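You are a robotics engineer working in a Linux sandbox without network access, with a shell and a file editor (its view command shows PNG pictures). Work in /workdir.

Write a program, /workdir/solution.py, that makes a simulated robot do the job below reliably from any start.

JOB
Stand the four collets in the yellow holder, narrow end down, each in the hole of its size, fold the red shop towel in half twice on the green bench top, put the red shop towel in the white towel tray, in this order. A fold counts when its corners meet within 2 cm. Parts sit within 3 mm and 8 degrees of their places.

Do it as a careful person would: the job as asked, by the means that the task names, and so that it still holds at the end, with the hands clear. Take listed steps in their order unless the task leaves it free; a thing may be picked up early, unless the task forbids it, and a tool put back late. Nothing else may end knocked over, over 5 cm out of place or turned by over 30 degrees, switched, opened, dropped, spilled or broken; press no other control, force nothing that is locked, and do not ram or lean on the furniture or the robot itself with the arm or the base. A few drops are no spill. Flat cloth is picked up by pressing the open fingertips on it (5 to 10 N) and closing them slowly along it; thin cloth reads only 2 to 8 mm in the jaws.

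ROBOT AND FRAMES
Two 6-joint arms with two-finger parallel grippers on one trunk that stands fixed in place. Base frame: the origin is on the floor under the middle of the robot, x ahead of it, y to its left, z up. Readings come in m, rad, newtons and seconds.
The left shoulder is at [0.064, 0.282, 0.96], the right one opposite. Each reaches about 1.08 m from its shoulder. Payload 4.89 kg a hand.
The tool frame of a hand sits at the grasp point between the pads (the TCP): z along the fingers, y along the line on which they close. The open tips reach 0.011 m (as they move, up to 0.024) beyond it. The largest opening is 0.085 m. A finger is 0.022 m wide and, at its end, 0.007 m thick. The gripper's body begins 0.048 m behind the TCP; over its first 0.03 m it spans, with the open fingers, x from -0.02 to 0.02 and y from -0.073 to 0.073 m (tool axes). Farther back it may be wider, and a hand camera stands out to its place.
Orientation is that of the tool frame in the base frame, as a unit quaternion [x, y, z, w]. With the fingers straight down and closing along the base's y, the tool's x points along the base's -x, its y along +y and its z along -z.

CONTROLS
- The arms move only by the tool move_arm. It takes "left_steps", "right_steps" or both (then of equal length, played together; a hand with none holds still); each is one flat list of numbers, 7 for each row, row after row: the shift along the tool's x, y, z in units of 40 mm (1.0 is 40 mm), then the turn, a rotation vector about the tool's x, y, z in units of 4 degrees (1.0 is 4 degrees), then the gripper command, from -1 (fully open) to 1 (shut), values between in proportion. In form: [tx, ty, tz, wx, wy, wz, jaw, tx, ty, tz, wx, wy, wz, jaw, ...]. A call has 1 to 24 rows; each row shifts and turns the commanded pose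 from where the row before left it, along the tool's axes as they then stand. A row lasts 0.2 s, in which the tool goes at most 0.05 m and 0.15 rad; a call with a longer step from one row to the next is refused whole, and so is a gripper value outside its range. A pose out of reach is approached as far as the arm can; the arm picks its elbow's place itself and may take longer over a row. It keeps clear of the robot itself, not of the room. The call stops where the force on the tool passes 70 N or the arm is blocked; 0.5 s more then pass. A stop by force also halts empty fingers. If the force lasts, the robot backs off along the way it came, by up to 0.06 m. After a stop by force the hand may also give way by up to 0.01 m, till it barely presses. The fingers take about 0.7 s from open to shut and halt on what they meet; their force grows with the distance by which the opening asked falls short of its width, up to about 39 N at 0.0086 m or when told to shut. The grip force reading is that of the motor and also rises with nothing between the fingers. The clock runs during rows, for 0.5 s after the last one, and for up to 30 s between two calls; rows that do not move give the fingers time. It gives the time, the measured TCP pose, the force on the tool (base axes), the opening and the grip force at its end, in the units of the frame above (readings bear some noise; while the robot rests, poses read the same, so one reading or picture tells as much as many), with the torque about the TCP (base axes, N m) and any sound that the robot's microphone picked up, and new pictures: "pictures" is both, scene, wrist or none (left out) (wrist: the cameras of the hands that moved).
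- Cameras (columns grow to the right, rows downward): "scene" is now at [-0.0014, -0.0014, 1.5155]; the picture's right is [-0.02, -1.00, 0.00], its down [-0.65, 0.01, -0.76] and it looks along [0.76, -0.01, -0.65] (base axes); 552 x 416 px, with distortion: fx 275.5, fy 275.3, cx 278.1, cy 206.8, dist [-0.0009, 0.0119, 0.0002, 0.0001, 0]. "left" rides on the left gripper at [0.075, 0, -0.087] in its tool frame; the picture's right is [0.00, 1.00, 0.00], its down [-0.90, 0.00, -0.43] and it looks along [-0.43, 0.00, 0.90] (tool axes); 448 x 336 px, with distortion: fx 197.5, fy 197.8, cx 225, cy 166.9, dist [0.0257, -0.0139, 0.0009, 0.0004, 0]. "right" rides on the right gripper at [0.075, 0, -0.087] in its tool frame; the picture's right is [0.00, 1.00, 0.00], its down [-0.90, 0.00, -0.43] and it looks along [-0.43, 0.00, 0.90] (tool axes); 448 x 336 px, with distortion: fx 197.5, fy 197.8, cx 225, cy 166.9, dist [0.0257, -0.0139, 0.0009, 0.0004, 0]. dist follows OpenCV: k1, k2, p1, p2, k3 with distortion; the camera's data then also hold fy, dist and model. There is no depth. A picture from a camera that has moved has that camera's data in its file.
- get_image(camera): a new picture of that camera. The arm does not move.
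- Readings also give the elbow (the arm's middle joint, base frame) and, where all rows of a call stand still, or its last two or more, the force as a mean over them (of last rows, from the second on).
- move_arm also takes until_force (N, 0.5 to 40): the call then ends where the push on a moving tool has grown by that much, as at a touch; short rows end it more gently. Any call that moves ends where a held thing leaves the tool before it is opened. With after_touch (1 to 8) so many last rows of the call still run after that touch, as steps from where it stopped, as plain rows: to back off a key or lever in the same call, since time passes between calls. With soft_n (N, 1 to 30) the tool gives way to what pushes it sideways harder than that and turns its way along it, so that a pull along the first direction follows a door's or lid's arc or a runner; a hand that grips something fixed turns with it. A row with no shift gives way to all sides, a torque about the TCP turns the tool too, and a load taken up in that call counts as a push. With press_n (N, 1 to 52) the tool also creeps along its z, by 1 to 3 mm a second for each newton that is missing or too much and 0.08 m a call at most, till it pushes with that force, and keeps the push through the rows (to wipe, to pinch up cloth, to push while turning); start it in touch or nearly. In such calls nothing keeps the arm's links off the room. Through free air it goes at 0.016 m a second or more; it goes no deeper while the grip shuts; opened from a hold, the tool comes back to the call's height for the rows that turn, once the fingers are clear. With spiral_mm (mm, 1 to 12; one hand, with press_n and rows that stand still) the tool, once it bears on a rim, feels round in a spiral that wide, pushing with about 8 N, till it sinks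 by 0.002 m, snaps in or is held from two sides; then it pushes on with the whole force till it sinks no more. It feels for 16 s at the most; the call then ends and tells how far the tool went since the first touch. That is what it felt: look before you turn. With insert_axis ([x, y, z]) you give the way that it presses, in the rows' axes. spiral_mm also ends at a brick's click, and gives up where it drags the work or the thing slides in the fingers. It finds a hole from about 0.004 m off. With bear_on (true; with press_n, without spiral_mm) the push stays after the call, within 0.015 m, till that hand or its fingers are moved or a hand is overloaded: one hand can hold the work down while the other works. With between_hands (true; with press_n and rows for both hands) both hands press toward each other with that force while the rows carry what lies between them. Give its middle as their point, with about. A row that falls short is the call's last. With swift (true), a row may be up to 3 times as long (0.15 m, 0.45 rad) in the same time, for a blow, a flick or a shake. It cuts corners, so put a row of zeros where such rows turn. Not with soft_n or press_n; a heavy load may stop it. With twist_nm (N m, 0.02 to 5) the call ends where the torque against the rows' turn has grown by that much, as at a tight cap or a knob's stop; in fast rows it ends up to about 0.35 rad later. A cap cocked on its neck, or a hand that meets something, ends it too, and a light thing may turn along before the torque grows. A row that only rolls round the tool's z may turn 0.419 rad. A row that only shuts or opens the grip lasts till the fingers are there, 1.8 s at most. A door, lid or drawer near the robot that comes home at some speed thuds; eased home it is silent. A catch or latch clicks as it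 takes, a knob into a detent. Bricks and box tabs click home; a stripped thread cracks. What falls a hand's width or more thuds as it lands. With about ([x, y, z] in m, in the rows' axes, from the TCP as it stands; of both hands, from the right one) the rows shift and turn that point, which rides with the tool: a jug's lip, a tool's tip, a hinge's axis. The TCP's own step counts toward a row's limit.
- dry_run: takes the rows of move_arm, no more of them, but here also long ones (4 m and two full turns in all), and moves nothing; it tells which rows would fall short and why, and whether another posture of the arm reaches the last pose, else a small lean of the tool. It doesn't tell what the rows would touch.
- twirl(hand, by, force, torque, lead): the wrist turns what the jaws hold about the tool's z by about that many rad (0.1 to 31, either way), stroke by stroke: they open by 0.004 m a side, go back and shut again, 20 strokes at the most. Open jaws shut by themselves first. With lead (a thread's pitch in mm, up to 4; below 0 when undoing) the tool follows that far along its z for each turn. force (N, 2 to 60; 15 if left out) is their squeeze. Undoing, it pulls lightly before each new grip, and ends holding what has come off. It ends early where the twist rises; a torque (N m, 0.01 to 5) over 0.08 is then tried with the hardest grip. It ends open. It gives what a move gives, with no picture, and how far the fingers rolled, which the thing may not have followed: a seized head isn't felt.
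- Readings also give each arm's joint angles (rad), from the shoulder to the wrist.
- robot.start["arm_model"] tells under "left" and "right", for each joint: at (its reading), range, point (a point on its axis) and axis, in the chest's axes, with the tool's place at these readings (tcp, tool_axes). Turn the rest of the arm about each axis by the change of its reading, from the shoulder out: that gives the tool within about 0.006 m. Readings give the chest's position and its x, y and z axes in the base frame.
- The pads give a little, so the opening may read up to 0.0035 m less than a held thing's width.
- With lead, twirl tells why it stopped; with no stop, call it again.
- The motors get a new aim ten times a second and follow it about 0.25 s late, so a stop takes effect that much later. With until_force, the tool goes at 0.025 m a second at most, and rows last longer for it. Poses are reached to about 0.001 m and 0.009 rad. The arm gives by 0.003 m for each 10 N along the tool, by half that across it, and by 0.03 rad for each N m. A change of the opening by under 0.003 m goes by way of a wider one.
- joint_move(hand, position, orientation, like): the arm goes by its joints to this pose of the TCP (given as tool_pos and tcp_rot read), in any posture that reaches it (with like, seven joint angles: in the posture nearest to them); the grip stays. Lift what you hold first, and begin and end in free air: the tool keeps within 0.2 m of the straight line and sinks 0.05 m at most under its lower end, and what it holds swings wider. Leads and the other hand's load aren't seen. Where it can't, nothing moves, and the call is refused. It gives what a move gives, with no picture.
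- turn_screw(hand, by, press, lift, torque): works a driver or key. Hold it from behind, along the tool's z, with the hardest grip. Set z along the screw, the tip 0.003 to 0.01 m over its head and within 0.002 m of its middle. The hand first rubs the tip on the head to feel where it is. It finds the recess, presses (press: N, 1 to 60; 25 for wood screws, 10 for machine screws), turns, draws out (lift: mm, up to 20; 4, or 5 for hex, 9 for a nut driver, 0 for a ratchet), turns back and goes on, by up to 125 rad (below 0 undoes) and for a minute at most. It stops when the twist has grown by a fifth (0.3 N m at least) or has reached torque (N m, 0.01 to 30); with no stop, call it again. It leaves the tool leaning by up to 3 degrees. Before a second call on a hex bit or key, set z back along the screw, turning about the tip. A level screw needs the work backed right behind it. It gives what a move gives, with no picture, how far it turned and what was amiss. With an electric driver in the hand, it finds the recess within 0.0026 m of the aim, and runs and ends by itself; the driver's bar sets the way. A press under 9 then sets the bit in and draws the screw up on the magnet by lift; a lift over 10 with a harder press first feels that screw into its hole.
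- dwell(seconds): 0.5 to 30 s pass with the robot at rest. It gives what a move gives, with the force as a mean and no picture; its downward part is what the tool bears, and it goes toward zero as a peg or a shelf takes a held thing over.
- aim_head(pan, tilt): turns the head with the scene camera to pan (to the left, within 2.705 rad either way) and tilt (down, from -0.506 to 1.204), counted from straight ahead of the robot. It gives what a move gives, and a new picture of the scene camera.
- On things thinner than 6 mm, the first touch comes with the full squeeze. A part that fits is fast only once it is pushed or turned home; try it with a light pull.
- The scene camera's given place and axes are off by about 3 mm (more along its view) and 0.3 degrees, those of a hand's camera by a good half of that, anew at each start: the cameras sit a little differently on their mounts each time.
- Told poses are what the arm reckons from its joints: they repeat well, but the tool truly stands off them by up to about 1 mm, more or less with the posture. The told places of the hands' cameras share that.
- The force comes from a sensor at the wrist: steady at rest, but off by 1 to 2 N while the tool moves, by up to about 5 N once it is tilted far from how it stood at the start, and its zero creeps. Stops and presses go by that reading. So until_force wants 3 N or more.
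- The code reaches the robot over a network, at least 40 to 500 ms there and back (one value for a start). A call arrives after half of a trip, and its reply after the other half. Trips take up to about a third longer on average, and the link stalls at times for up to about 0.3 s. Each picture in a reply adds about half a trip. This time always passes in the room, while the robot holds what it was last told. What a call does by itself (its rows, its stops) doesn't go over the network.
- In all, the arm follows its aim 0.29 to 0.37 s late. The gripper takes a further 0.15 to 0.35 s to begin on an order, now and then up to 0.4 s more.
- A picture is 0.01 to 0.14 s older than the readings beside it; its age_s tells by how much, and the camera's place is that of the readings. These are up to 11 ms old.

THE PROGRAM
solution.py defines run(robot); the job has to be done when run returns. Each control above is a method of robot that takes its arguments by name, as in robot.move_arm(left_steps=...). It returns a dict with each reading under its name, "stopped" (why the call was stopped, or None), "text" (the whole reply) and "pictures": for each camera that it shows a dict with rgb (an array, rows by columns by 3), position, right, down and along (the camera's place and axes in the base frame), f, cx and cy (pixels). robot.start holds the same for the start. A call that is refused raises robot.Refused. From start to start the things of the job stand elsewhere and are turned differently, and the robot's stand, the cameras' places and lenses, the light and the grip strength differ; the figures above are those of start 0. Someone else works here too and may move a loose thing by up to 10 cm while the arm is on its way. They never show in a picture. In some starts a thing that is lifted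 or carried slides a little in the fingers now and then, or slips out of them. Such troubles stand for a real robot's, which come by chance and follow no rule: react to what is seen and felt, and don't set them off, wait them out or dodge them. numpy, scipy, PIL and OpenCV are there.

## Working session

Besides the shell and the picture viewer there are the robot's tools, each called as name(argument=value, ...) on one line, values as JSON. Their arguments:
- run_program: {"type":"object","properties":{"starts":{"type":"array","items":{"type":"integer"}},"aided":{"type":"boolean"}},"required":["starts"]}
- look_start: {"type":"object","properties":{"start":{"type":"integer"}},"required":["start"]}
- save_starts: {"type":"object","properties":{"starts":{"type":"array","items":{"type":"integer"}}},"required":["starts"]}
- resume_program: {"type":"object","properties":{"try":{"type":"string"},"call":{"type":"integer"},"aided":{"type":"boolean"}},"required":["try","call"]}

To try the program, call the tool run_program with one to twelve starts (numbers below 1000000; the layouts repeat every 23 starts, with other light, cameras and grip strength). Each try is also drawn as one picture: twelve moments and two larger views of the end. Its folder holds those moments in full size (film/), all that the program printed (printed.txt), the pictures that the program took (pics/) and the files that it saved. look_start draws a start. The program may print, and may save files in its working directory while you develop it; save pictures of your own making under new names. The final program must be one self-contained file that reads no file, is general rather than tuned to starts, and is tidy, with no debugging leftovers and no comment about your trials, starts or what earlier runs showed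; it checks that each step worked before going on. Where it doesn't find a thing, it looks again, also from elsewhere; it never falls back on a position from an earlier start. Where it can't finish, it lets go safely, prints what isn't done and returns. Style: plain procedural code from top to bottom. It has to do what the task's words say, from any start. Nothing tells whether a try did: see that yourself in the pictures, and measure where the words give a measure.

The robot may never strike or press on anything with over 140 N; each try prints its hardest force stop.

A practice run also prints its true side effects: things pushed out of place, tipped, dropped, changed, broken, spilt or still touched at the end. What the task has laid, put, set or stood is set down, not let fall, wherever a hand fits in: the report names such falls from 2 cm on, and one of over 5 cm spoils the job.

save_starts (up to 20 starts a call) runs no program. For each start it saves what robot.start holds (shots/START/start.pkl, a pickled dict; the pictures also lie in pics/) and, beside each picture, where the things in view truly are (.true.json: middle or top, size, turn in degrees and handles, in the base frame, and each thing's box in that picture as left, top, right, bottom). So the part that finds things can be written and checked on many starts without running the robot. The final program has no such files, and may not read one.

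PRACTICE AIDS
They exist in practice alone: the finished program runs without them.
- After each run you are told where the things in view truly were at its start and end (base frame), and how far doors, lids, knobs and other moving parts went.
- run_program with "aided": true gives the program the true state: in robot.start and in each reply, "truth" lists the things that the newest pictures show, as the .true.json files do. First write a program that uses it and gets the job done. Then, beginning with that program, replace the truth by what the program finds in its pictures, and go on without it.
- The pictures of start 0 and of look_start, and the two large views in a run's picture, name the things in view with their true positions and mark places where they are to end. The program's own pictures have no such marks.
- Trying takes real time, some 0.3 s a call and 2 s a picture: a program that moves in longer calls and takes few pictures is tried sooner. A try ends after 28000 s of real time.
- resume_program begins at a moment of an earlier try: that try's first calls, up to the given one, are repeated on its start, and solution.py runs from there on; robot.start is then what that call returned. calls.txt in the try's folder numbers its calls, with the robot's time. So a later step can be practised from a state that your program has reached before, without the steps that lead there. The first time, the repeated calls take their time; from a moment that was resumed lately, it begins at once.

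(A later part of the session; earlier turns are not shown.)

View /workdir/v/a.png

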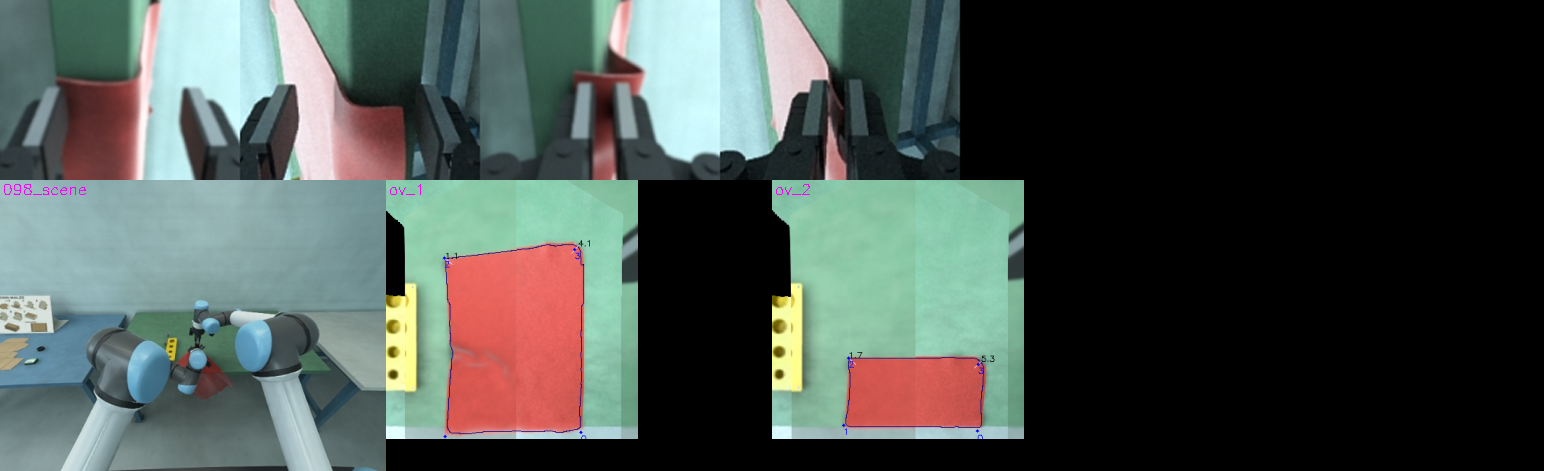

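```bash
cd /workdir; ls; ls dev; cat mk.sh; cat L.sh; cat dev/m_motion.py
```

```text
L.sh
__pycache__
dev
mk.sh
pics
runs
shots
solution.py
start0
v
base0.py
dbg.py
dv.py
e1.py
e10.py
e11.py
e12.py
e2.py
e3.py
e4.py
e5.py
e6.py
e7.py
e8.py
e9.py
m_cloth.py
m_motion.py
m_outline.py
m_vision.py
mock.py
mont.py
ovs.py
show.py
stack.py
t1.py
t2.py
t3.py
cd /workdir/dev; cat m_motion.py m_vision.py m_outline.py m_cloth.py dbg.py "$@" > ../solution.py; python3 -m py_compile ../solution.py
d=${1:-$(ls -d /workdir/runs/* | tail -1)}; echo $d; sed 's/np.float64//g;s/array//g;s/ top 0.*open [0-9.]*//;s/0\././g;s/, /,/g' $d/log.txt | awk '{k=$0; sub(/^[0-9]+ /,"",k); if(!(k in seen)) print; seen[k]=1}' | cut -c1-${2:-200}
import itertools

import cv2
import numpy as np
from scipy import ndimage, optimize
from scipy.spatial.transform import Rotation

HANDS = ("left", "right")
SIDE = {"left": 1, "right": -1}
OTHER = {"left": "right", "right": "left"}
OPEN = 0.085
TIP = 0.024
UP = np.array([0.0, 0.0, 1.0])
DOWNWARD = np.diag([-1.0, 1.0, -1.0])

CELL = 0.0015
CHART_CORNER = np.array([1.25, 0.85])
CHART_SHAPE = (500, 1134)

state = {}


# ---------------------------------------------------------------- poses
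# A pose is (x, y, z, lean x, lean y, yaw): the place of the shut fingertips, the way and the
# angle by which the fingers point off the plumb line, and the hand's turn about them.

def unit(v):
    return np.asarray(v, float) / max(np.linalg.norm(v), 1e-9)


def heading(angle):
    return np.array([np.cos(angle), np.sin(angle)])


def bearing(v):
    return float(np.arctan2(v[1], v[0]))


def wrap(angle):
    return (angle + np.pi) % (2 * np.pi) - np.pi


def across(v):
    return np.array([-v[1], v[0]])


def pose(xy, z, lean=(0.0, 0.0), yaw=0.0):
    return np.array([xy[0], xy[1], z, lean[0], lean[1], yaw], float)


def shifted(q, by):
    return q + np.r_[by, np.zeros(6 - len(by))]


def axes(q):
    turn = Rotation.from_rotvec([q[4], -q[3], 0]) * Rotation.from_rotvec([0, 0, q[5]])
    return turn.as_matrix() @ DOWNWARD


def pose_from(tip, rot):
    lean = unit(rot[:2, 2]) * np.arccos(np.clip(-rot[2, 2], -1, 1))
    spin = Rotation.from_rotvec([-lean[1], lean[0], 0]).as_matrix() @ rot @ DOWNWARD
    return pose(tip, tip[2], lean, bearing(spin[:, 0]))


def where(hand):
    rot = Rotation.from_quat(state["reading"][hand + "_tcp_rot"]).as_matrix()
    return pose_from(np.array(state["reading"][hand + "_tool_pos"]) + TIP * rot[:, 2], rot)


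def opening(hand):
    return state["reading"][hand + "_grip_width"]


def force(hand):
    return np.array(state["reading"][hand + "_wrist_force"])


def tip_shortfall(width):
    """How far the open fingertips stay behind the place of the shut ones."""
    return float(np.interp(width, [0, 0.02, 0.04, 0.06, OPEN], [0, 0.0004, 0.002, 0.0055, 0.013]))


def arm_joints(hand, q):
    """Middles of the wrist joints and of the elbow, and what is left of the reach or of the wrist's range."""
    along = axes(q)[:, 2]
    base = np.array([0.06, 0.42 * SIDE[hand], 0.96])
    wrist = q[:3] - (0.242 + TIP) * along
    out = (wrist - base)[:2]
    ahead = heading(bearing(out) + SIDE[hand] * np.arcsin(min(1, 0.134 / np.linalg.norm(out))))
    normal = np.r_[across(ahead), 0]
    knuckle = wrist - 0.1 * unit(np.cross(along, normal))
    cuff = knuckle + SIDE[hand] * 0.134 * normal
    span = np.linalg.norm(cuff - base)
    way = (cuff - base) / span
    foot = min(0.425, (0.425 ** 2 - 0.392 ** 2 + span ** 2) / (2 * span))
    elbow = base + foot * way + np.sqrt(0.425 ** 2 - foot ** 2) * np.cross(way, normal)
    bend = bearing([(cuff - elbow)[:2] @ ahead, (elbow - cuff)[2]]) + bearing([-along[2], along[:2] @ ahead])
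    return wrist, knuckle, cuff, elbow, min(0.817 - span, 0.2 * (3.19 - bend))


def reaches(hand, q, margin=0.012):
    return arm_joints(hand, q)[4] > margin


def arm_balls(hand, q):
    """Balls (x, y, z, radius) that cover the hand, its camera and the forearm."""
    rot = axes(q)
    wrist, knuckle, cuff, elbow, _ = arm_joints(hand, q)
    own = np.array([[0, 0, -0.02, 0.025], [0, 0.035, -0.08, 0.035], [0, -0.035, -0.08, 0.035],
                    [0.075, 0, -0.115, 0.035], [0, 0, -0.14, 0.048], [0, 0, -0.2, 0.048],
                    [0, 0, -0.28, 0.055]])
    balls = [np.r_[q[:3] + rot @ b[:3], b[3]] for b in own]
    for a, b, count in ((wrist, knuckle, 2), (knuckle, cuff, 2), (cuff, elbow, 6)):
        balls += [np.r_[a + (b - a) * (k + 1) / count, 0.055] for k in range(count)]
    return np.array(balls)


def ball_gap(a, b):
    return np.min(np.linalg.norm(a[:, None, :3] - b[None, :, :3], axis=2) - a[:, None, 3] - b[None, :, 3], initial=1)


def gap_between(poses):
    return ball_gap(*(arm_balls(hand, poses[hand]) for hand in HANDS))


def headroom(hand, q):
    """How far the arm, but for its fingers, stays from the bench and from what stands on it."""
    balls = arm_balls(hand, q)[1:]
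    off = np.hypot(np.maximum(state["front"] - balls[:, 0], 0), np.maximum(balls[:, 2] - state["bench"], 0))
    return min(np.min(off - balls[:, 3]), ball_gap(balls, state["obstacles"]))


def outward(hand, xy):
    return unit(np.asarray(xy[:2]) - [0.06, 0.3 * SIDE[hand]])


def within_reach(hand, q):
    """The pose with its fingers leant away from the shoulder as far as the reach demands."""
    for part in np.linspace(0, 1, 19):
        leant = pose(q, q[2], (1 - part) * q[3:5] + part * 0.9 * outward(hand, q), q[5])
        if reaches(hand, leant):
            break
    return leant


# ---------------------------------------------------------------- moving

def rows_between(poses, widths):
    rows = []
    for a, b, width in zip(poses, poses[1:], widths):
        ra, rb = axes(a), axes(b)
        shift = ra.T @ ((b[:3] - TIP * rb[:, 2]) - (a[:3] - TIP * ra[:, 2]))
        turn = Rotation.from_matrix(ra.T @ rb).as_rotvec()
        rows += [*(shift / 0.04), *(turn / np.radians(4)), np.clip(1 - 2 * width / OPEN, -1, 1)]
    return [float(value) for value in rows]


def play(tracks, widths, **options):
    """Runs each hand through its poses, one a row; returns why it stopped, or None."""
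    count = len(next(iter(tracks.values())))
    size = int(np.ceil(count / np.ceil(count / 24)))
    last = {hand: where(hand) for hand in tracks}
    for first in range(0, count, size):
        steps = {}
        for hand, track in tracks.items():
            part, jaws = track[first:first + size], widths[hand][first:first + size]
            steps[hand + "_steps"] = rows_between([last[hand], *part], jaws)
            last[hand], state["jaws"][hand] = part[-1], jaws[-1]
        state["reading"] = state["robot"].move_arm(**steps, **options)
        if state["reading"]["stopped"]:
            break
    return state["reading"]["stopped"]


def travel(stations, step=0.045, turn=0.13, width=None, rest=0, **options):
    """Takes the hands named in the stations through them together, on straight lines."""
    last = {hand: where(hand) for hand in stations[0]}
    tracks = {hand: [] for hand in last}
    for station in stations:
        count = 1
        for hand, q in station.items():
            far = np.linalg.norm((q - last[hand])[:3])
            angle = np.linalg.norm((q - last[hand])[3:5]) + abs(q[5] - last[hand][5])
            count = max(count, int(np.ceil(max(far / step, angle / turn, (far + TIP * angle) / 0.048))))
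        for hand, q in station.items():
            tracks[hand] += list(np.linspace(last[hand], q, count + 1)[1:])
            last[hand] = q
    tracks = {hand: track + track[-1:] * rest for hand, track in tracks.items()}
    widths = {hand: [state["jaws"][hand] if width is None else width] * len(tracks[hand]) for hand in tracks}
    return play(tracks, widths, **options)


def go(hand, *poses, **options):
    return travel([{hand: q} for q in poses], **options)


def set_jaws(hands, width, rest=1):
    return travel([{hand: where(hand) for hand in hands}], width=width, rest=rest)


def dwell(seconds):
    state["reading"] = state["robot"].dwell(seconds=seconds)


def picture(camera):
    return state["robot"].get_image(camera=camera)["pictures"][camera]
```

```bash
cd /workdir; cat dev/m_vision.py dev/m_outline.py dev/m_cloth.py
```

```text
# ---------------------------------------------------------------- pictures

def project(pic, points):
    rel = np.asarray(points, float) - pic["position"]
    depth = np.maximum(rel @ pic["along"], 1e-3)
    x, y = rel @ pic["right"] / depth, rel @ pic["down"] / depth
    k1, k2, p1, p2, k3 = pic["dist"]
    r2 = np.minimum(x * x + y * y, 2.6)
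    gain = 1 + r2 * (k1 + r2 * (k2 + r2 * k3))
    u = x * gain + 2 * p1 * x * y + p2 * (r2 + 2 * x * x)
    v = y * gain + p1 * (r2 + 2 * y * y) + 2 * p2 * x * y
    pixels = np.stack([pic["cx"] + pic["f"] * u, pic["cy"] + pic["fy"] * v], -1)
    return np.where((x * x + y * y < 9)[..., None], pixels, -1000.0)


def rays(pic, pixels):
    lens = np.array([[pic["f"], 0, pic["cx"]], [0, pic["fy"], pic["cy"]], [0, 0, 1]])
    flat = cv2.undistortPoints(np.asarray(pixels, float).reshape(-1, 1, 2), lens, np.asarray(pic["dist"], float))
    return flat[:, 0] @ np.array([pic["right"], pic["down"]]) + pic["along"]


def on_plane(pic, pixels, z):
    ways = rays(pic, pixels)
    return (pic["position"] + ways * ((z - pic["position"][2]) / np.minimum(ways[:, 2:], -1e-3)))[:, :2]


def sample(pic, points, image=None):
    """What the picture (or an image of its size) shows at a 2-d array of points in the room."""
    image = pic["rgb"] if image is None else image
    return cv2.remap(image.astype(np.float32), project(pic, points).astype(np.float32), None, cv2.INTER_LINEAR)


def past_fingers(pic):
    """The pixels of a hand's camera that its own wide-open fingers leave free."""
    outline = np.array([[-1.3, 0.45], [-0.78, 0.36], [-0.64, 0.33], [-0.45, 0.1], [-0.31, 0.1], [-0.3, 0.3],
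                        [-0.42, 0.6], [0, 0.6], [0, 1], [-1.3, 1]])
    free = np.ones(pic["rgb"].shape[:2], np.uint8)
    for side in (1, -1):
        cv2.fillPoly(free, [(outline * [side, 1] * pic["f"] + [pic["cx"], pic["cy"]]).astype(np.int32)], 0)
    return free


def chart_points(z):
    rows, cols = np.mgrid[:CHART_SHAPE[0], :CHART_SHAPE[1]]
    return np.dstack([CHART_CORNER[0] - rows * CELL, CHART_CORNER[1] - cols * CELL, np.full(rows.shape, z)])


def to_cells(xy):
    return ((CHART_CORNER - np.asarray(xy)[..., :2]) / CELL)[..., ::-1]


def from_cells(cells):
    return CHART_CORNER - np.asarray(cells, float)[..., ::-1] * CELL


def chart(pic, z, hand_camera=True):
    """The picture as seen from straight above on the level z, and where it shows that level."""
    pixels = project(pic, chart_points(z)).astype(np.float32)
    free = past_fingers(pic) if hand_camera else np.ones(pic["rgb"].shape[:2])
    both = cv2.remap(np.dstack([pic["rgb"], free]).astype(np.float32), pixels, None, cv2.INTER_LINEAR)
    return both[..., :3], both[..., 3] > 0.99


def shares(rgb):
    rgb = np.asarray(rgb, np.float32)
    return np.moveaxis(rgb / (rgb.sum(-1, keepdims=True) + 20), -1, 0)


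def is_red(rgb):
    r, g, b = shares(rgb)
    return (r - g > 0.065) & (g - b < 0.04 + 0.3 * (r - g))


def is_yellow(rgb):
    r, g, b = shares(rgb)
    return (g - b > 0.13) & (abs(r - g) < 0.03 + 0.35 * (g - b - 0.13)) & (r - b > 0.12)


def is_green(rgb):
    r, g, b = shares(rgb)
    return (g - r > 0.025) & (g - b > 0.01) & (2 * g - r - b > 0.09)


def disc(radius):
    size = 2 * int(round(radius / CELL)) + 1
    return cv2.getStructuringElement(cv2.MORPH_ELLIPSE, (size, size))


def largest_patch(mask):
    labels, count = ndimage.label(mask)
    if count == 0:
        return np.zeros(mask.shape, bool)
    return ndimage.binary_fill_holes(labels == 1 + np.argmax(np.bincount(labels.ravel())[1:]))


def cells_of(mask):
    return from_cells(np.argwhere(mask)[:, ::-1])


# ---------------------------------------------------------------- the towel's outline

def outline_of(mask):
    """The patch's rim, anticlockwise from above, as points one millimetre apart."""
    fine = cv2.resize(cv2.GaussianBlur(mask.astype(np.float32), (0, 0), 0.7), None, fx=3, fy=3) > 0.42
    rim = max(cv2.findContours(fine.astype(np.uint8), cv2.RETR_EXTERNAL, cv2.CHAIN_APPROX_NONE)[0], key=len)
    rim = ndimage.gaussian_filter1d(from_cells((rim[:, 0] - 1) / 3), 2, axis=0, mode="wrap")
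    if cv2.contourArea(rim.astype(np.float32), oriented=True) < 0:
        rim = rim[::-1]
    run = np.r_[0, np.cumsum(np.linalg.norm(np.diff(rim, axis=0), axis=1))]
    marks = np.arange(0, run[-1], 0.001)
    return np.stack([np.interp(marks, run, rim[:, k]) for k in (0, 1)], -1)


def line_through(points):
    """Middle, direction (first to last) and scatter of the best line through the points."""
    middle = points.mean(0)
    _, spread, ways = np.linalg.svd(points - middle, full_matrices=False)
    return middle, ways[0] * np.sign(ways[0] @ (points[-1] - points[0])), spread[1] / np.sqrt(len(points))


def corner_at(rim, index, arm=45):
    (a, u, rough_a), (b, v, rough_b) = (line_through(rim.take(index + way * np.arange(6, arm), 0, mode="wrap"))
                                         for way in (1, -1))
    inward = unit(u + v)
    near = rim.take(index + np.arange(-12, 13), 0, mode="wrap")
    meet = a + u * (across(v) @ (b - a)) / (across(v) @ u + 1e-9)
    blunt = np.min((near - meet) @ inward)
    return {"index": index, "tip": meet + inward * (blunt - 0.002), "inward": inward, "blunt": abs(blunt),
            "angle": np.arccos(np.clip(u @ v, -1, 1)), "rough": rough_a + rough_b}


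def corners_of(rim, arm=45):
    """The sharp outward bends of the rim, each with a doubt that is low for a flat square corner."""
    ahead, behind = np.roll(rim, -25, 0) - rim, np.roll(rim, 25, 0) - rim
    angle = np.arctan2(ahead[:, 0] * behind[:, 1] - ahead[:, 1] * behind[:, 0], (ahead * behind).sum(1)) % (2 * np.pi)
    peaks = np.flatnonzero((angle == ndimage.minimum_filter1d(angle, 51, mode="wrap")) & (angle < 2.5))
    found = [corner_at(rim, index, arm) for index in peaks]
    for corner in found:
        corner["doubt"] = (abs(corner["angle"] - np.pi / 2) / 0.2 + corner["rough"] / 0.001
                           + max(corner["blunt"] - 0.002, 0) / 0.003)
    return [corner for corner in found if np.linalg.norm(corner["tip"] - rim[corner["index"]]) < 0.02]

# ---------------------------------------------------------------- handling cloth
SHORT, LONG = 0.275, 0.40
BITE = 0.022
SCOOP = 0.036


def red_cells(pic, z):
    colours, seen = chart(pic, z)
    return is_red(cv2.GaussianBlur(colours, (0, 0), 0.8)) & seen, seen


def view_towel(middle):
    """Both hand cameras look down on the towel; what stands off the bench shows as their difference."""
    travel([{hand: within_reach(hand, pose((min(middle[0], 0.8), middle[1] + 0.1 * SIDE[hand]), state["bench"] + 0.3,
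                                           (0, -0.15 * SIDE[hand]), -SIDE[hand] * np.pi / 2)) for hand in HANDS}],
           width=OPEN, rest=1, pictures="wrist")
    (a, sees_a), (b, sees_b) = (red_cells(state["reading"]["pictures"][hand], state["bench"] + 0.002) for hand in HANDS)
    mask = largest_patch((a | ~sees_a) & (b | ~sees_b) & (a | b))
    raised = cells_of((a ^ b) & sees_a & sees_b)
    rim = outline_of(mask)
    corners = [c for c in corners_of(rim) if c["tip"][0] > state["front"] + 0.006]
    for corner in corners:
        corner["raised"] = np.sum(np.linalg.norm(raised - corner["tip"], axis=1) < 0.04) * CELL ** 2 / 0.08
        corner["doubt"] += max(corner["raised"] - 0.002, 0) / 0.002
    return {"mask": mask, "rim": rim, "corners": corners, "middle": cells_of(mask).mean(0), "area": mask.sum() * CELL ** 2}


def pinch_poses(hand, xy, inward):
    """Poses, the easiest first, whose jaws close along the given line with both tips on the bench."""
    found = []
    for flip, twist, lean in itertools.product((1, -1), (0, 0.17, -0.17, 0.34, -0.34), np.arange(-0.75, 0.76, 0.125)):
        yaw = wrap(bearing(inward) + flip * np.pi / 2 + twist)
        q = pose(xy, state["bench"] + 0.011 * abs(np.sin(lean)), lean * heading(yaw), yaw)
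        if abs(yaw) < 2.6 and reaches(hand, shifted(q, 0.05 * UP), 0.02) and headroom(hand, q) > 0.012:
            found.append((2 * abs(twist) + abs(lean) + 0.05 * abs(yaw + SIDE[hand] * 1.2), q))
    return sorted(found, key=lambda entry: entry[0])


def plan_pinches(corners):
    """The cost and the poses with which the hands named can take their corners together."""
    choices = [pinch_poses(hand, c["tip"] + 0.01 * c["inward"], c["inward"]) for hand, c in corners.items()]
    for choice in sorted(itertools.product(*choices), key=lambda entries: sum(cost for cost, _ in entries))[:300]:
        poses = {hand: q for hand, (_, q) in zip(corners, choice)}
        if len(poses) == 1 or gap_between(poses) > 0.02:
            return sum(cost for cost, _ in choice), poses
    return np.inf, None


def corner_close_up(pic, corner):
    red, _ = red_cells(pic, state["bench"] + 0.002)
    red &= np.linalg.norm(chart_points(0)[..., :2] - corner["tip"], axis=2) < 0.09
    if red.sum() < 200:
        return None
    near = [c for c in corners_of(outline_of(largest_patch(red)), 35)
            if np.linalg.norm(c["tip"] - corner["tip"]) < 0.025 and c["inward"] @ corner["inward"] > 0.8]
    return min(near, key=lambda c: np.linalg.norm(c["tip"] - corner["tip"]), default=None)


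def scoop(hand, q, spot, inward, width=SCOOP):
    """One fingertip pins the cloth at the spot while the other sweeps the loose end up against it."""
    way = across(heading(q[5]))
    way = way * np.sign(way @ inward)
    low = pose(spot - way * width / 2, q[2] - tip_shortfall(width), q[3:5], q[5])
    go(hand, shifted(low, 0.015 * UP), width=width, rest=1)
    go(hand, shifted(low, -0.008 * UP), step=0.0025, until_force=4)
    widths = [width] * 2 + list(np.linspace(width, 0, 8)[1:]) + [0] * 4
    here = where(hand)
    track = [shifted(here, way * (width - lagging) / 2) for lagging in [width] + widths[:-1]]
    play({hand: track}, {hand: widths}, press_n=7, insert_axis=(axes(here).T @ -UP).tolist())
    return holds_cloth(hand)


def holds_cloth(hand):
    return opening(hand) > 0.0006


def take_corners(corners, poses):
    """Looks at the corners from close by and pinches them; gives the spots held, or None."""
    travel([{hand: shifted(q, 0.06 * UP) for hand, q in poses.items()}], width=OPEN, rest=1)
    for hand, q in poses.items():
        corner = corner_close_up(picture(hand), corners[hand])
        ok = corner is not None and scoop(hand, q, corner["tip"] + BITE * corner["inward"], corner["inward"])
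        note_pinch(hand, corners[hand], corner, ok)
        if not ok:
            let_go(poses)
            return False
    return True


def let_go(hands):
    set_jaws(hands, 0.03)
    travel([{hand: within_reach(hand, shifted(where(hand), 0.08 * UP)) for hand in hands}], step=0.02)


def hanging(yaws, x, y, height, span, tilt=0.3):
    """Poses in which the hands hold the cloth up across the robot's front."""
    return {hand: within_reach(hand, pose((x, y + SIDE[hand] * span / 2), state["bench"] + height,
                                          (0, -SIDE[hand] * tilt * (span > 0)), yaw)) for hand, yaw in yaws.items()}


def farthest(yaws, y, span):
    for x in np.arange(1.2, 0.7, -0.005):
        if all(reaches(hand, q) and np.linalg.norm(q[3:5]) < 0.8 and headroom(hand, q) > 0.012
               for hand, q in hanging(yaws, x, y, 0.015, span).items()):
            break
    return x


def draw_onto_bench(hands, middle):
    """Lets the held cloth hang free in front of the bench, then draws it flat over the bench's edge."""
    held = {hand: where(hand) for hand in hands}
    line = held["left"][:2] - held["right"][:2] if len(hands) == 2 else np.zeros(2)
    span = np.linalg.norm(line)
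    turn = bearing(line) - np.pi / 2 if span else 0
    yaws = {hand: np.pi / 2 * np.sign(wrap(q[5] - turn)) for hand, q in held.items()}
    length = LONG - 0.7 * BITE if span else np.hypot(SHORT, LONG) - BITE
    front, lane = state["front"], state["lane"]
    end = min(front + 0.025 + length, farthest(yaws, lane, span))
    travel([{hand: within_reach(hand, shifted(q, 0.07 * UP)) for hand, q in held.items()}], step=0.02)
    travel([hanging(yaws, min(middle[0], 0.85), lane, 0.28, span), hanging(yaws, front + 0.06, lane, length, span),
            hanging(yaws, front - 0.08, lane, length - 0.03, span), hanging(yaws, front - 0.08, lane, 0.2, span)], step=0.035, pictures="scene")
    travel([hanging(yaws, front - 0.07, lane, 0.04, span)], step=0.035)
    travel([hanging(yaws, x, lane, 0.03, span) for x in np.linspace(front + 0.1, end, 4)], step=0.025)
    rest = front + 0.025 + length - end
    if rest > 0.01:
        travel([hanging(yaws, end - 0.01, lane, 0.05 + 1.3 * rest, span)], step=0.025)
    travel([hanging(yaws, end, lane, 0.015, span)], step=0.025)
    let_go(hands)


def square_ends(view):
    """Pairs of square corners with a whole, straight short hem between them."""
    rim, pairs = view["rim"], []
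    for a, b in itertools.permutations([c for c in view["corners"] if c["doubt"] < 2.5], 2):
        length = np.linalg.norm(b["tip"] - a["tip"])
        run = (b["index"] - a["index"]) % len(rim) * 0.001
        if abs(run - SHORT) < 0.03 and run < length + 0.015:
            pairs.append((a, b))
    return pairs


def choose_corners(view):
    options = [dict(zip(HANDS, order)) for pair in square_ends(view) for order in (pair, pair[::-1])
               if order[0]["tip"][1] > order[1]["tip"][1] - 0.05]
    options += [{hand: c} for c in sorted(view["corners"], key=lambda c: c["doubt"])[:4] for hand in HANDS]
    ranked = []
    for corners in options:
        cost, poses = plan_pinches(corners)
        cost += np.mean([c["doubt"] for c in corners.values()]) - 4 * len(corners)
        cost += 3 * sum(np.linalg.norm(c["tip"] - miss) < 0.02 for c in corners.values() for miss in state["misses"])
        ranked.append((cost, corners, poses))
    return min(ranked, key=lambda entry: entry[0])[1:]


def park(hands):
    travel([{hand: pose((0.55, 0.55 * SIDE[hand]), 1.05, yaw=-SIDE[hand] * 1.2) for hand in hands}])
```

```bash
cd /workdir; cat dev/dbg.py dev/t2.py dev/t3.py dev/e11.py dev/e12.py
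```

```text
import time, json
np.set_printoptions(precision=3, suppress=True, linewidth=160)
def log(*a):
    with open("log.txt","a") as f: print("%.0f"%state["reading"]["time"],*a,file=f)
def begin(robot):
    state.update(robot=robot, reading=robot.start, bench=0.74, front=0.611, misses=[], obstacles=np.zeros((0,4)))
    if "left_tool_pos" not in robot.start: dwell(0.5)
    state["jaws"] = {h: (opening(h) if opening(h) > 0.012 else 0) for h in HANDS}
def truth(cam="scene"):
    T = state.setdefault("T", {x["name"]: x for x in state["robot"].start.get("truth", [])})
    T.update({x["name"]: x for x in state["reading"].get("truth", [])})
    if cam:
        T.update({x["name"]: x for x in state["robot"].get_image(camera=cam).get("truth", [])})
    return T
def true_corners(cam=None, tag=""):
    t = truth(cam).get("red shop towel")
    if not t: return np.zeros((0,3))
    log(" towel", tag, t["own_corners"], "top", t["top_z"], "open", t["lies_open"], {k: v for k, v in t.items() if k not in ("name","centre","corners","top_z","own_corners","lies_open","box")} or "")
    return np.array(t["own_corners"])
def true_layout(yb=None, tray=None):
    T=truth(None)
    if yb is None:
        yb=T["green bench top"]["top"][1]; t=T["white towel tray"]; tray=(*(t.get("top") or t.get("centre"))[:2], [v for k,v in t.items() if "yaw" in k or "turn" in k][0])
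    u=heading(np.radians(tray[2])); v=across(u)
    rim=np.array([np.array(tray[:2])+a*0.117*u+b*0.145*v for a in np.linspace(-1,1,11) for b in np.linspace(-1,1,11) if max(abs(a),abs(b))>0.99])
    state["obstacles"]=np.array([[x,yb+0.3,0.74+0.035,0.03] for x in np.linspace(0.71,0.89,7)]+[[*p,0.76,0.012] for p in rim])
    lo,hi=rim[:,1].max(), yb+0.27
    state["lane"]=float(np.clip(0,min(lo+0.22,(lo+hi)/2),max(hi-0.21,(lo+hi)/2))); state["tray"]=tray
    log("gap",lo,hi,"lane",state["lane"])
def note_pinch(hand,c0,c,ok):
    log("pinch",hand,c0["tip"],c and (c["tip"],round(np.degrees(c["angle"]))),ok,where(hand),opening(hand),state["reading"][hand+"_grip_force"])
def show_view(view,tag):
    r=state["reading"]; C=true_corners(None,tag)
    ims=[chart(r["pictures"][h],0.742) for h in HANDS]
    left=(chart_points(0)[...,1]>view["middle"][1])&ims[0][1]|~ims[1][1]
    im=np.ascontiguousarray(np.where(left[...,None],ims[0][0],ims[1][0]).astype(np.uint8))
    P=lambda xy:tuple(np.round(to_cells(xy)).astype(int).tolist())
    cv2.polylines(im,[np.round(to_cells(view["rim"])).astype(np.int32)],True,(0,0,120),1)
    for k in view["corners"]:
        cv2.line(im,P(k["tip"]),P(k["tip"]+0.02*k["inward"]),(255,255,255),1); cv2.putText(im,"%.1f"%k["doubt"],P(k["tip"]),0,0.4,(0,0,0),1)
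    for k,c in enumerate(C): cv2.circle(im,P(c),2,(0,0,255),-1); cv2.putText(im,str(k),P(c[:2]-[0.02,0]),0,0.4,(0,0,255),1)
    a=to_cells([1.14,state["lane"]+0.27]).astype(int)
    cv2.imwrite(f"ov_{tag}.png",im[a[1]:a[1]+370,a[0]:a[0]+360,::-1])
    log(" view",tag,"area %.4f"%view["area"],[(c["tip"].round(3).tolist(),round(c["doubt"],1).item(),round(c["raised"]*1000,1).item()) for c in view["corners"] if c["doubt"]<4])
_play=play
def play(tracks, widths, **o):
    r=_play(tracks, widths, **o)
    off={h:np.linalg.norm((where(h)-t[-1])[:3]) for h,t in tracks.items()}
    if (r and "until_force" not in o) or (not r and max(off.values())>0.006 and "press_n" not in o): log("  !!",r,off,[where(h) for h in HANDS],"gap %.3f"%gap_between({h:where(h) for h in HANDS}),state["reading"]["text"][:200].replace("\n"," "))
    return r
CROPS=[]
def crop(hand):
    CROPS.append(state["reading"]["pictures"][hand]["rgb"][130:250,145:305,::-1])
    c=CROPS+[CROPS[0]*0]*(-len(CROPS)%6)
    cv2.imwrite("crops.png",cv2.resize(np.vstack([np.hstack(c[i:i+6]) for i in range(0,len(c),6)]),None,fx=1.5,fy=1.5,interpolation=cv2.INTER_CUBIC))
def pleat(hand, q, width=0.044, press=7, n=10):
    low = shifted(q, -tip_shortfall(width)*UP)
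    go(hand, shifted(low, 0.02 * UP), width=width, rest=1)
    go(hand, shifted(low, -0.008 * UP), step=0.0025, until_force=4)
    widths = [width] * 4 + list(np.linspace(width, 0, n+1)[1:]) + [0] * 5
    here = where(hand); t0=state["reading"]["time"]
    r=play({hand: [here]*len(widths)}, {hand: widths}, press_n=press, insert_axis=(axes(here).T @ -UP).tolist(), pictures="wrist")
    crop(hand)
    log("pleat",hand,q,"z",round(here[2],4),round(where(hand)[2],4),r,round(state["reading"]["time"]-t0,1),opening(hand),state["reading"][hand+"_grip_force"],force(hand))
    return holds_cloth(hand)
def fold_at(a,b,length,extra=0.04,inset=0.02):
    e=unit(a-b); best=(np.inf,None)
    for l,r in ((a-inset*e,b+inset*e),(b+inset*e,a-inset*e)):
        if l[1]<r[1]-0.05: continue
        best=min(best,plan_pinches({h:{"tip":p-0.01*across(e),"inward":across(e)} for h,p in zip(HANDS,(l,r))}),key=lambda x:x[0])
    poses=best[1]
    travel([{hand: shifted(q, 0.06 * UP) for hand, q in poses.items()}], width=OPEN, rest=1)
    for h in HANDS: pleat(h,poses[h])
    true_corners(None,"pleated")
    held = {hand: where(hand) for hand in HANDS}
    line = held["left"][:2] - held["right"][:2]; span = np.linalg.norm(line); turn = bearing(line) - np.pi / 2
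    yaws = {hand: np.pi / 2 * np.sign(wrap(q[5] - turn)) for hand, q in held.items()}
    front, lane = state["front"], state["lane"]
    H=lambda x,h:hanging(yaws,x,lane,h,span,0)
    travel([{hand: within_reach(hand, shifted(q, (length+0.02) * UP)) for hand, q in held.items()}], step=0.02, pictures="both"); true_corners(None,"up")
    mid=(held["left"][:2]+held["right"][:2])/2
    travel([{h:within_reach(h,pose(mid+(np.array([front-0.06,lane])-mid)*t+SIDE[h]*span/2*across(heading(turn*(1-t))),0.74+length+0.02,yaw=yaws[h]+turn*(1-t))) for h in HANDS} for t in np.linspace(0.2,1,5)],step=0.03)
    travel([H(front-0.06,0.03)],step=0.03,rest=3,pictures="both"); true_corners(None,"low")
    travel([H(front+0.03,0.02),H(front+length+extra-0.02,0.012)],step=0.015,pictures="both"); true_corners(None,"drawn")
    let_go(HANDS)
def mism(C): return "d01 %.0f d03 %.0f d12 %.0f d23 %.0f d02 %.0f d13 %.0f"%tuple(1000*np.linalg.norm(C[i]-C[j]) for i,j in((0,1),(0,3),(1,2),(2,3),(0,2),(1,3)))
SHORT,LONG=0.293,0.402
OVERHANG=0.027; DEPTH=0.024; INSET=0.014
def touch_down(poses,width):
    travel([{h:shifted(q,0.07*UP) for h,q in poses.items()},{h:shifted(q,0.018*UP) for h,q in poses.items()}],width=width)
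    for h,q in poses.items(): go(h,shifted(q,-0.01*UP),step=0.0025,until_force=3)
def slide_hem(l,r,tl,tr,back=0.05):
    half=np.linalg.norm(l-r)/2-0.035
    def at(t):
        a=(1-t)*bearing(l-r)+t*bearing(tl-tr); m=(1-t)*(l+r)/2+t*(tl+tr)/2
        return {h:within_reach(h,pose(m+SIDE[h]*half*heading(a)-back*across(heading(a)),state["bench"],yaw=a-np.pi/2)) for h in HANDS}
    touch_down(at(0),0.025)
    z={h:where(h)[2]-state["bench"] for h in HANDS}
    travel([{h:shifted(q,z[h]*UP) for h,q in at(t).items()} for t in [0,0,0,*np.linspace(0.2,1,5)]],step=0.012,press_n=5)
    log("slid",[(where(h),force(h)) for h in HANDS])
    travel([{h:shifted(where(h),0.04*UP) for h in HANDS}],step=0.02)
def near_tips(guess):
    out={}
    for h in HANDS:
        c=corner_close_up(picture(h),{"tip":guess[h],"inward":unit([1,-SIDE[h]])}); out[h]=guess[h] if c is None else c["tip"]
        log(" tip",h,guess[h],c and (c["tip"],round(c["doubt"],1)))
    true_corners("left"); return out
def shut(hands):
    set_jaws(hands,0.0)
    for _ in range(4):
        if all(state["reading"][h+"_grip_force"]>12 for h in hands): break
        log("  wait",[(opening(h),state["reading"][h+"_grip_force"]) for h in hands]); dwell(0.6)
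def lower_pad_at(q,x,z,w):
    a=axes(q)[:,2]; n=np.array([-a[2],0,a[0]])
    return shifted(q,np.array([x,0,z])+a*tip_shortfall(w)+n*w/2)
def grip_overhang(poses):
    S=lambda x,z,w:{h:lower_pad_at(q,x,z,w) for h,q in poses.items()}
    travel([S(-0.035,0.03,0.05),S(-0.04,-0.03,0.05)],width=0.05)
    travel([S(0.001,-0.03,0.05)],step=0.015,pictures="wrist"); [crop(h) for h in poses]; true_corners()
    travel([S(0.001,-0.02,0.05),S(-0.005,-0.011,0.05),S(-0.009,0,0.05)],step=0.005); true_corners()
    ws=list(np.linspace(0.05,0.008,7)[1:])+[0.008]*3
    play({h:[S(-0.009,0,w)[h] for w in [0.05]+ws[:-1]] for h in poses},{h:ws for h in poses}); true_corners(); log([opening(h) for h in poses])
    travel([S(0,-0.002,0.008)],step=0.004,pictures="wrist"); [crop(h) for h in poses]
    shut(poses)
    log("gripped",[(where(h)[:4],opening(h),force(h)) for h in poses]); true_corners()
    assert all(map(holds_cloth,poses))
def edge_pose(hand,y,yaw):
    for lean in np.arange(1.45,0.9,-0.02):
        q=pose((state["front"]-0.006,y),state["bench"]+0.001,(lean,0),yaw)
        if reaches(hand,shifted(q,[-0.03,0,-0.01]),0.005): break
    return q
def fold_back(span):
    front,lane,B=state["front"],state["lane"],state["bench"]
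    H=lambda x,h,lean=0:{k:within_reach(k,pose((x,lane+SIDE[k]*span/2),B+h,(lean,0),-SIDE[k]*np.pi/2)) for k in HANDS}
    travel([H(front-0.03,0.1,1.1),H(front-0.06,0.38,0.2),H(front-0.09,0.33),H(front-0.07,0.04)],step=0.035); true_corners("scene","hang")
    travel([H(front+0.2,0.03),H(front+0.36,0.1)],step=0.025); true_corners("scene","drawn")
    xf=front+0.22
    arc=lambda a,lean=0:H(xf+0.17*np.cos(a),0.17*np.sin(a),lean)
    travel([arc(a) for a in np.radians([55,75,95,115])],step=0.02,rest=1)
    C=true_corners("left"); low=C[np.argsort(C[:,2])[:2],:2]; low=low[np.argsort(-low[:,1])]
    tips=near_tips(dict(zip(HANDS,low)))
    e=unit(tips["left"]-tips["right"]); n=-across(e); m=(tips["left"]+tips["right"])/2
    T=lambda d,h,lean:{k:pose(m+SIDE[k]*span/2*e+d*n,B+h,lean*n,bearing(n)-SIDE[k]*np.pi/2) for k in HANDS}
    travel([T(0.2+0.175*np.cos(a),0.17*np.sin(a),l) for a,l in zip(np.radians([135,155,170]),(0.2,0.2,0.1))],step=0.015)
    travel([T(DEPTH,0.006,0)],step=0.01,rest=1,pictures="wrist"); [crop(h) for h in HANDS]; log(mism(true_corners()),[force(h) for h in HANDS])
    release(HANDS,-n)
def release(hands,way,w=0.045):
    ws=list(np.linspace(0,w,8)[1:])+[w]*3
    play({h:[shifted(where(h),way*v/2) for v in [0,0]+ws[:-2]] for h in hands},{h:ws for h in hands},pictures="wrist"); [crop(h) for h in hands]; log(mism(true_corners()))
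    travel([{h:shifted(where(h),0.05*UP) for h in hands}],step=0.02); log(mism(true_corners("left")))
def best_lean(hand,xy,z,yaw,way,mate):
    for lean in np.arange(0.7,-0.7,-0.1):
        q=pose(xy,z+0.011*abs(np.sin(lean)),lean*way,yaw)
        if reaches(hand,shifted(q,0.03*UP)) and headroom(hand,q)>0.012 and gap_between({hand:q,OTHER[hand]:mate})>0.03: return q
    log("no lean"); return pose(xy,z,0*way,yaw)
def second_fold(view,C):
    front,lane,B=state["front"],state["lane"],state["bench"]
    far="right" if lane<0 else "left"; near=OTHER[far]; s=-SIDE[near]   # the side that is turned over
    ends={k:C[np.argsort(k*C[:,1])[2:],:2].mean(0) for k in (1,-1)}
    tg={s:np.array([front-OVERHANG-0.002,ends[s][1]]),-s:np.array([front+0.045,ends[-s][1]+s*0.009])}
    slide_hem(ends[1],ends[-1],tg[1],tg[-1],0.045)
    view=view_towel((0.72,lane)); show_view(view,2); C=true_corners(); log(mism(C))
    ends={k:C[np.argsort(k*C[:,1])[2:],:2].mean(0) for k in (1,-1)}
    e=unit(ends[-s]-ends[s]); n=across(e)*np.sign(across(e)[0])
    rim=view["rim"]; top=rim[np.argmax(rim@(n-e))]; log("fold end",top)
    q0=edge_pose(near,(ends[s]+0.015*n+INSET*e)[1],s*np.pi/2)
    q1=pose(ends[-s]+DEPTH*n-INSET*e,B+0.01,(0,0),bearing(n)-s*np.pi/2)
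    yaw=bearing(n)-SIDE[far]*np.pi/2
    spot=top-0.022*n+0.016*e; mid=(q0[:2]+q1[:2])/2; spot1=spot+2*e*((mid-spot)@e)
    p0=best_lean(far,spot,B,yaw,e,q0); p1=best_lean(far,spot1,B+0.015,yaw,-e,q1); log(q0,q1,p0,p1)
    travel([{far:shifted(p0,0.06*UP),near:shifted(q0,[-0.06,0,0.08])}])
    log("scoop",scoop(far,p0,spot,-n,0.04),opening(far)); true_corners(far)
    grip_overhang({near:q0})
    p0=where(far)
    def at(a):
        t=(1-np.cos(a))/2; out={}
        for h,(u,v) in {near:(q0,q1),far:(p0,p1)}.items():
            q=u+(v-u)*t; q[3:]=(u+(v-u)*a/np.pi)[3:]; q[2]+=0.115*np.sin(a); out[h]=q
        out[near][3:5]=q0[3:5]*min(1,(np.pi-a)/1.2)
        return out
    travel([at(a) for a in np.linspace(0,np.pi/2,5)[1:]],step=0.015,pictures="scene"); true_corners()
    travel([at(a) for a in np.linspace(np.pi/2,np.pi,7)[1:]],step=0.012,rest=1,pictures="both"); [crop(h) for h in HANDS]; log(mism(true_corners()))
    release([far],n); release([near],-n)
def run(robot):
    begin(robot); park(HANDS); truth(); true_layout()
    middle=np.array(truth(None)["red shop towel"]["centre"][:2])
    for k in range(5):
        view=view_towel(middle); show_view(view,k)
        if k==4: break
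        corners,poses=choose_corners(view)
        if len(corners)==1: park([OTHER[h] for h in corners])
        if take_corners(corners,poses):
            draw_onto_bench(list(corners),view["middle"]); state["misses"]=[]
            middle=np.array([0.82,state["lane"]])
        else: state["misses"]+=[c["tip"] for c in corners.values()]
def run(robot):
    begin(robot); true_layout(-0.15,(0.771,-0.506,-90)); lane=state["lane"]; front=state["front"]
    C=true_corners("left")[:,:2]
    tg={h:np.array([front-OVERHANG,lane+SIDE[h]*SHORT/2]) for h in HANDS}
    slide_hem(C[1],C[0],tg["left"],tg["right"])
    travel([{h:pose(tg[h]+[0.04,0],0.84,yaw=-SIDE[h]*np.pi/2) for h in HANDS}],width=OPEN,rest=1)
    tips=near_tips(tg)
    grip_overhang({h:edge_pose(h,tips[h][1]-SIDE[h]*INSET,-SIDE[h]*np.pi/2) for h in HANDS})
    fold_back(where("left")[1]-where("right")[1])
    view=view_towel((0.72,lane)); show_view(view,1); C=true_corners(); log(mism(C))
    second_fold(view,C)
    view=view_towel((0.72,lane)); show_view(view,3); C=true_corners(); log(mism(C))
```

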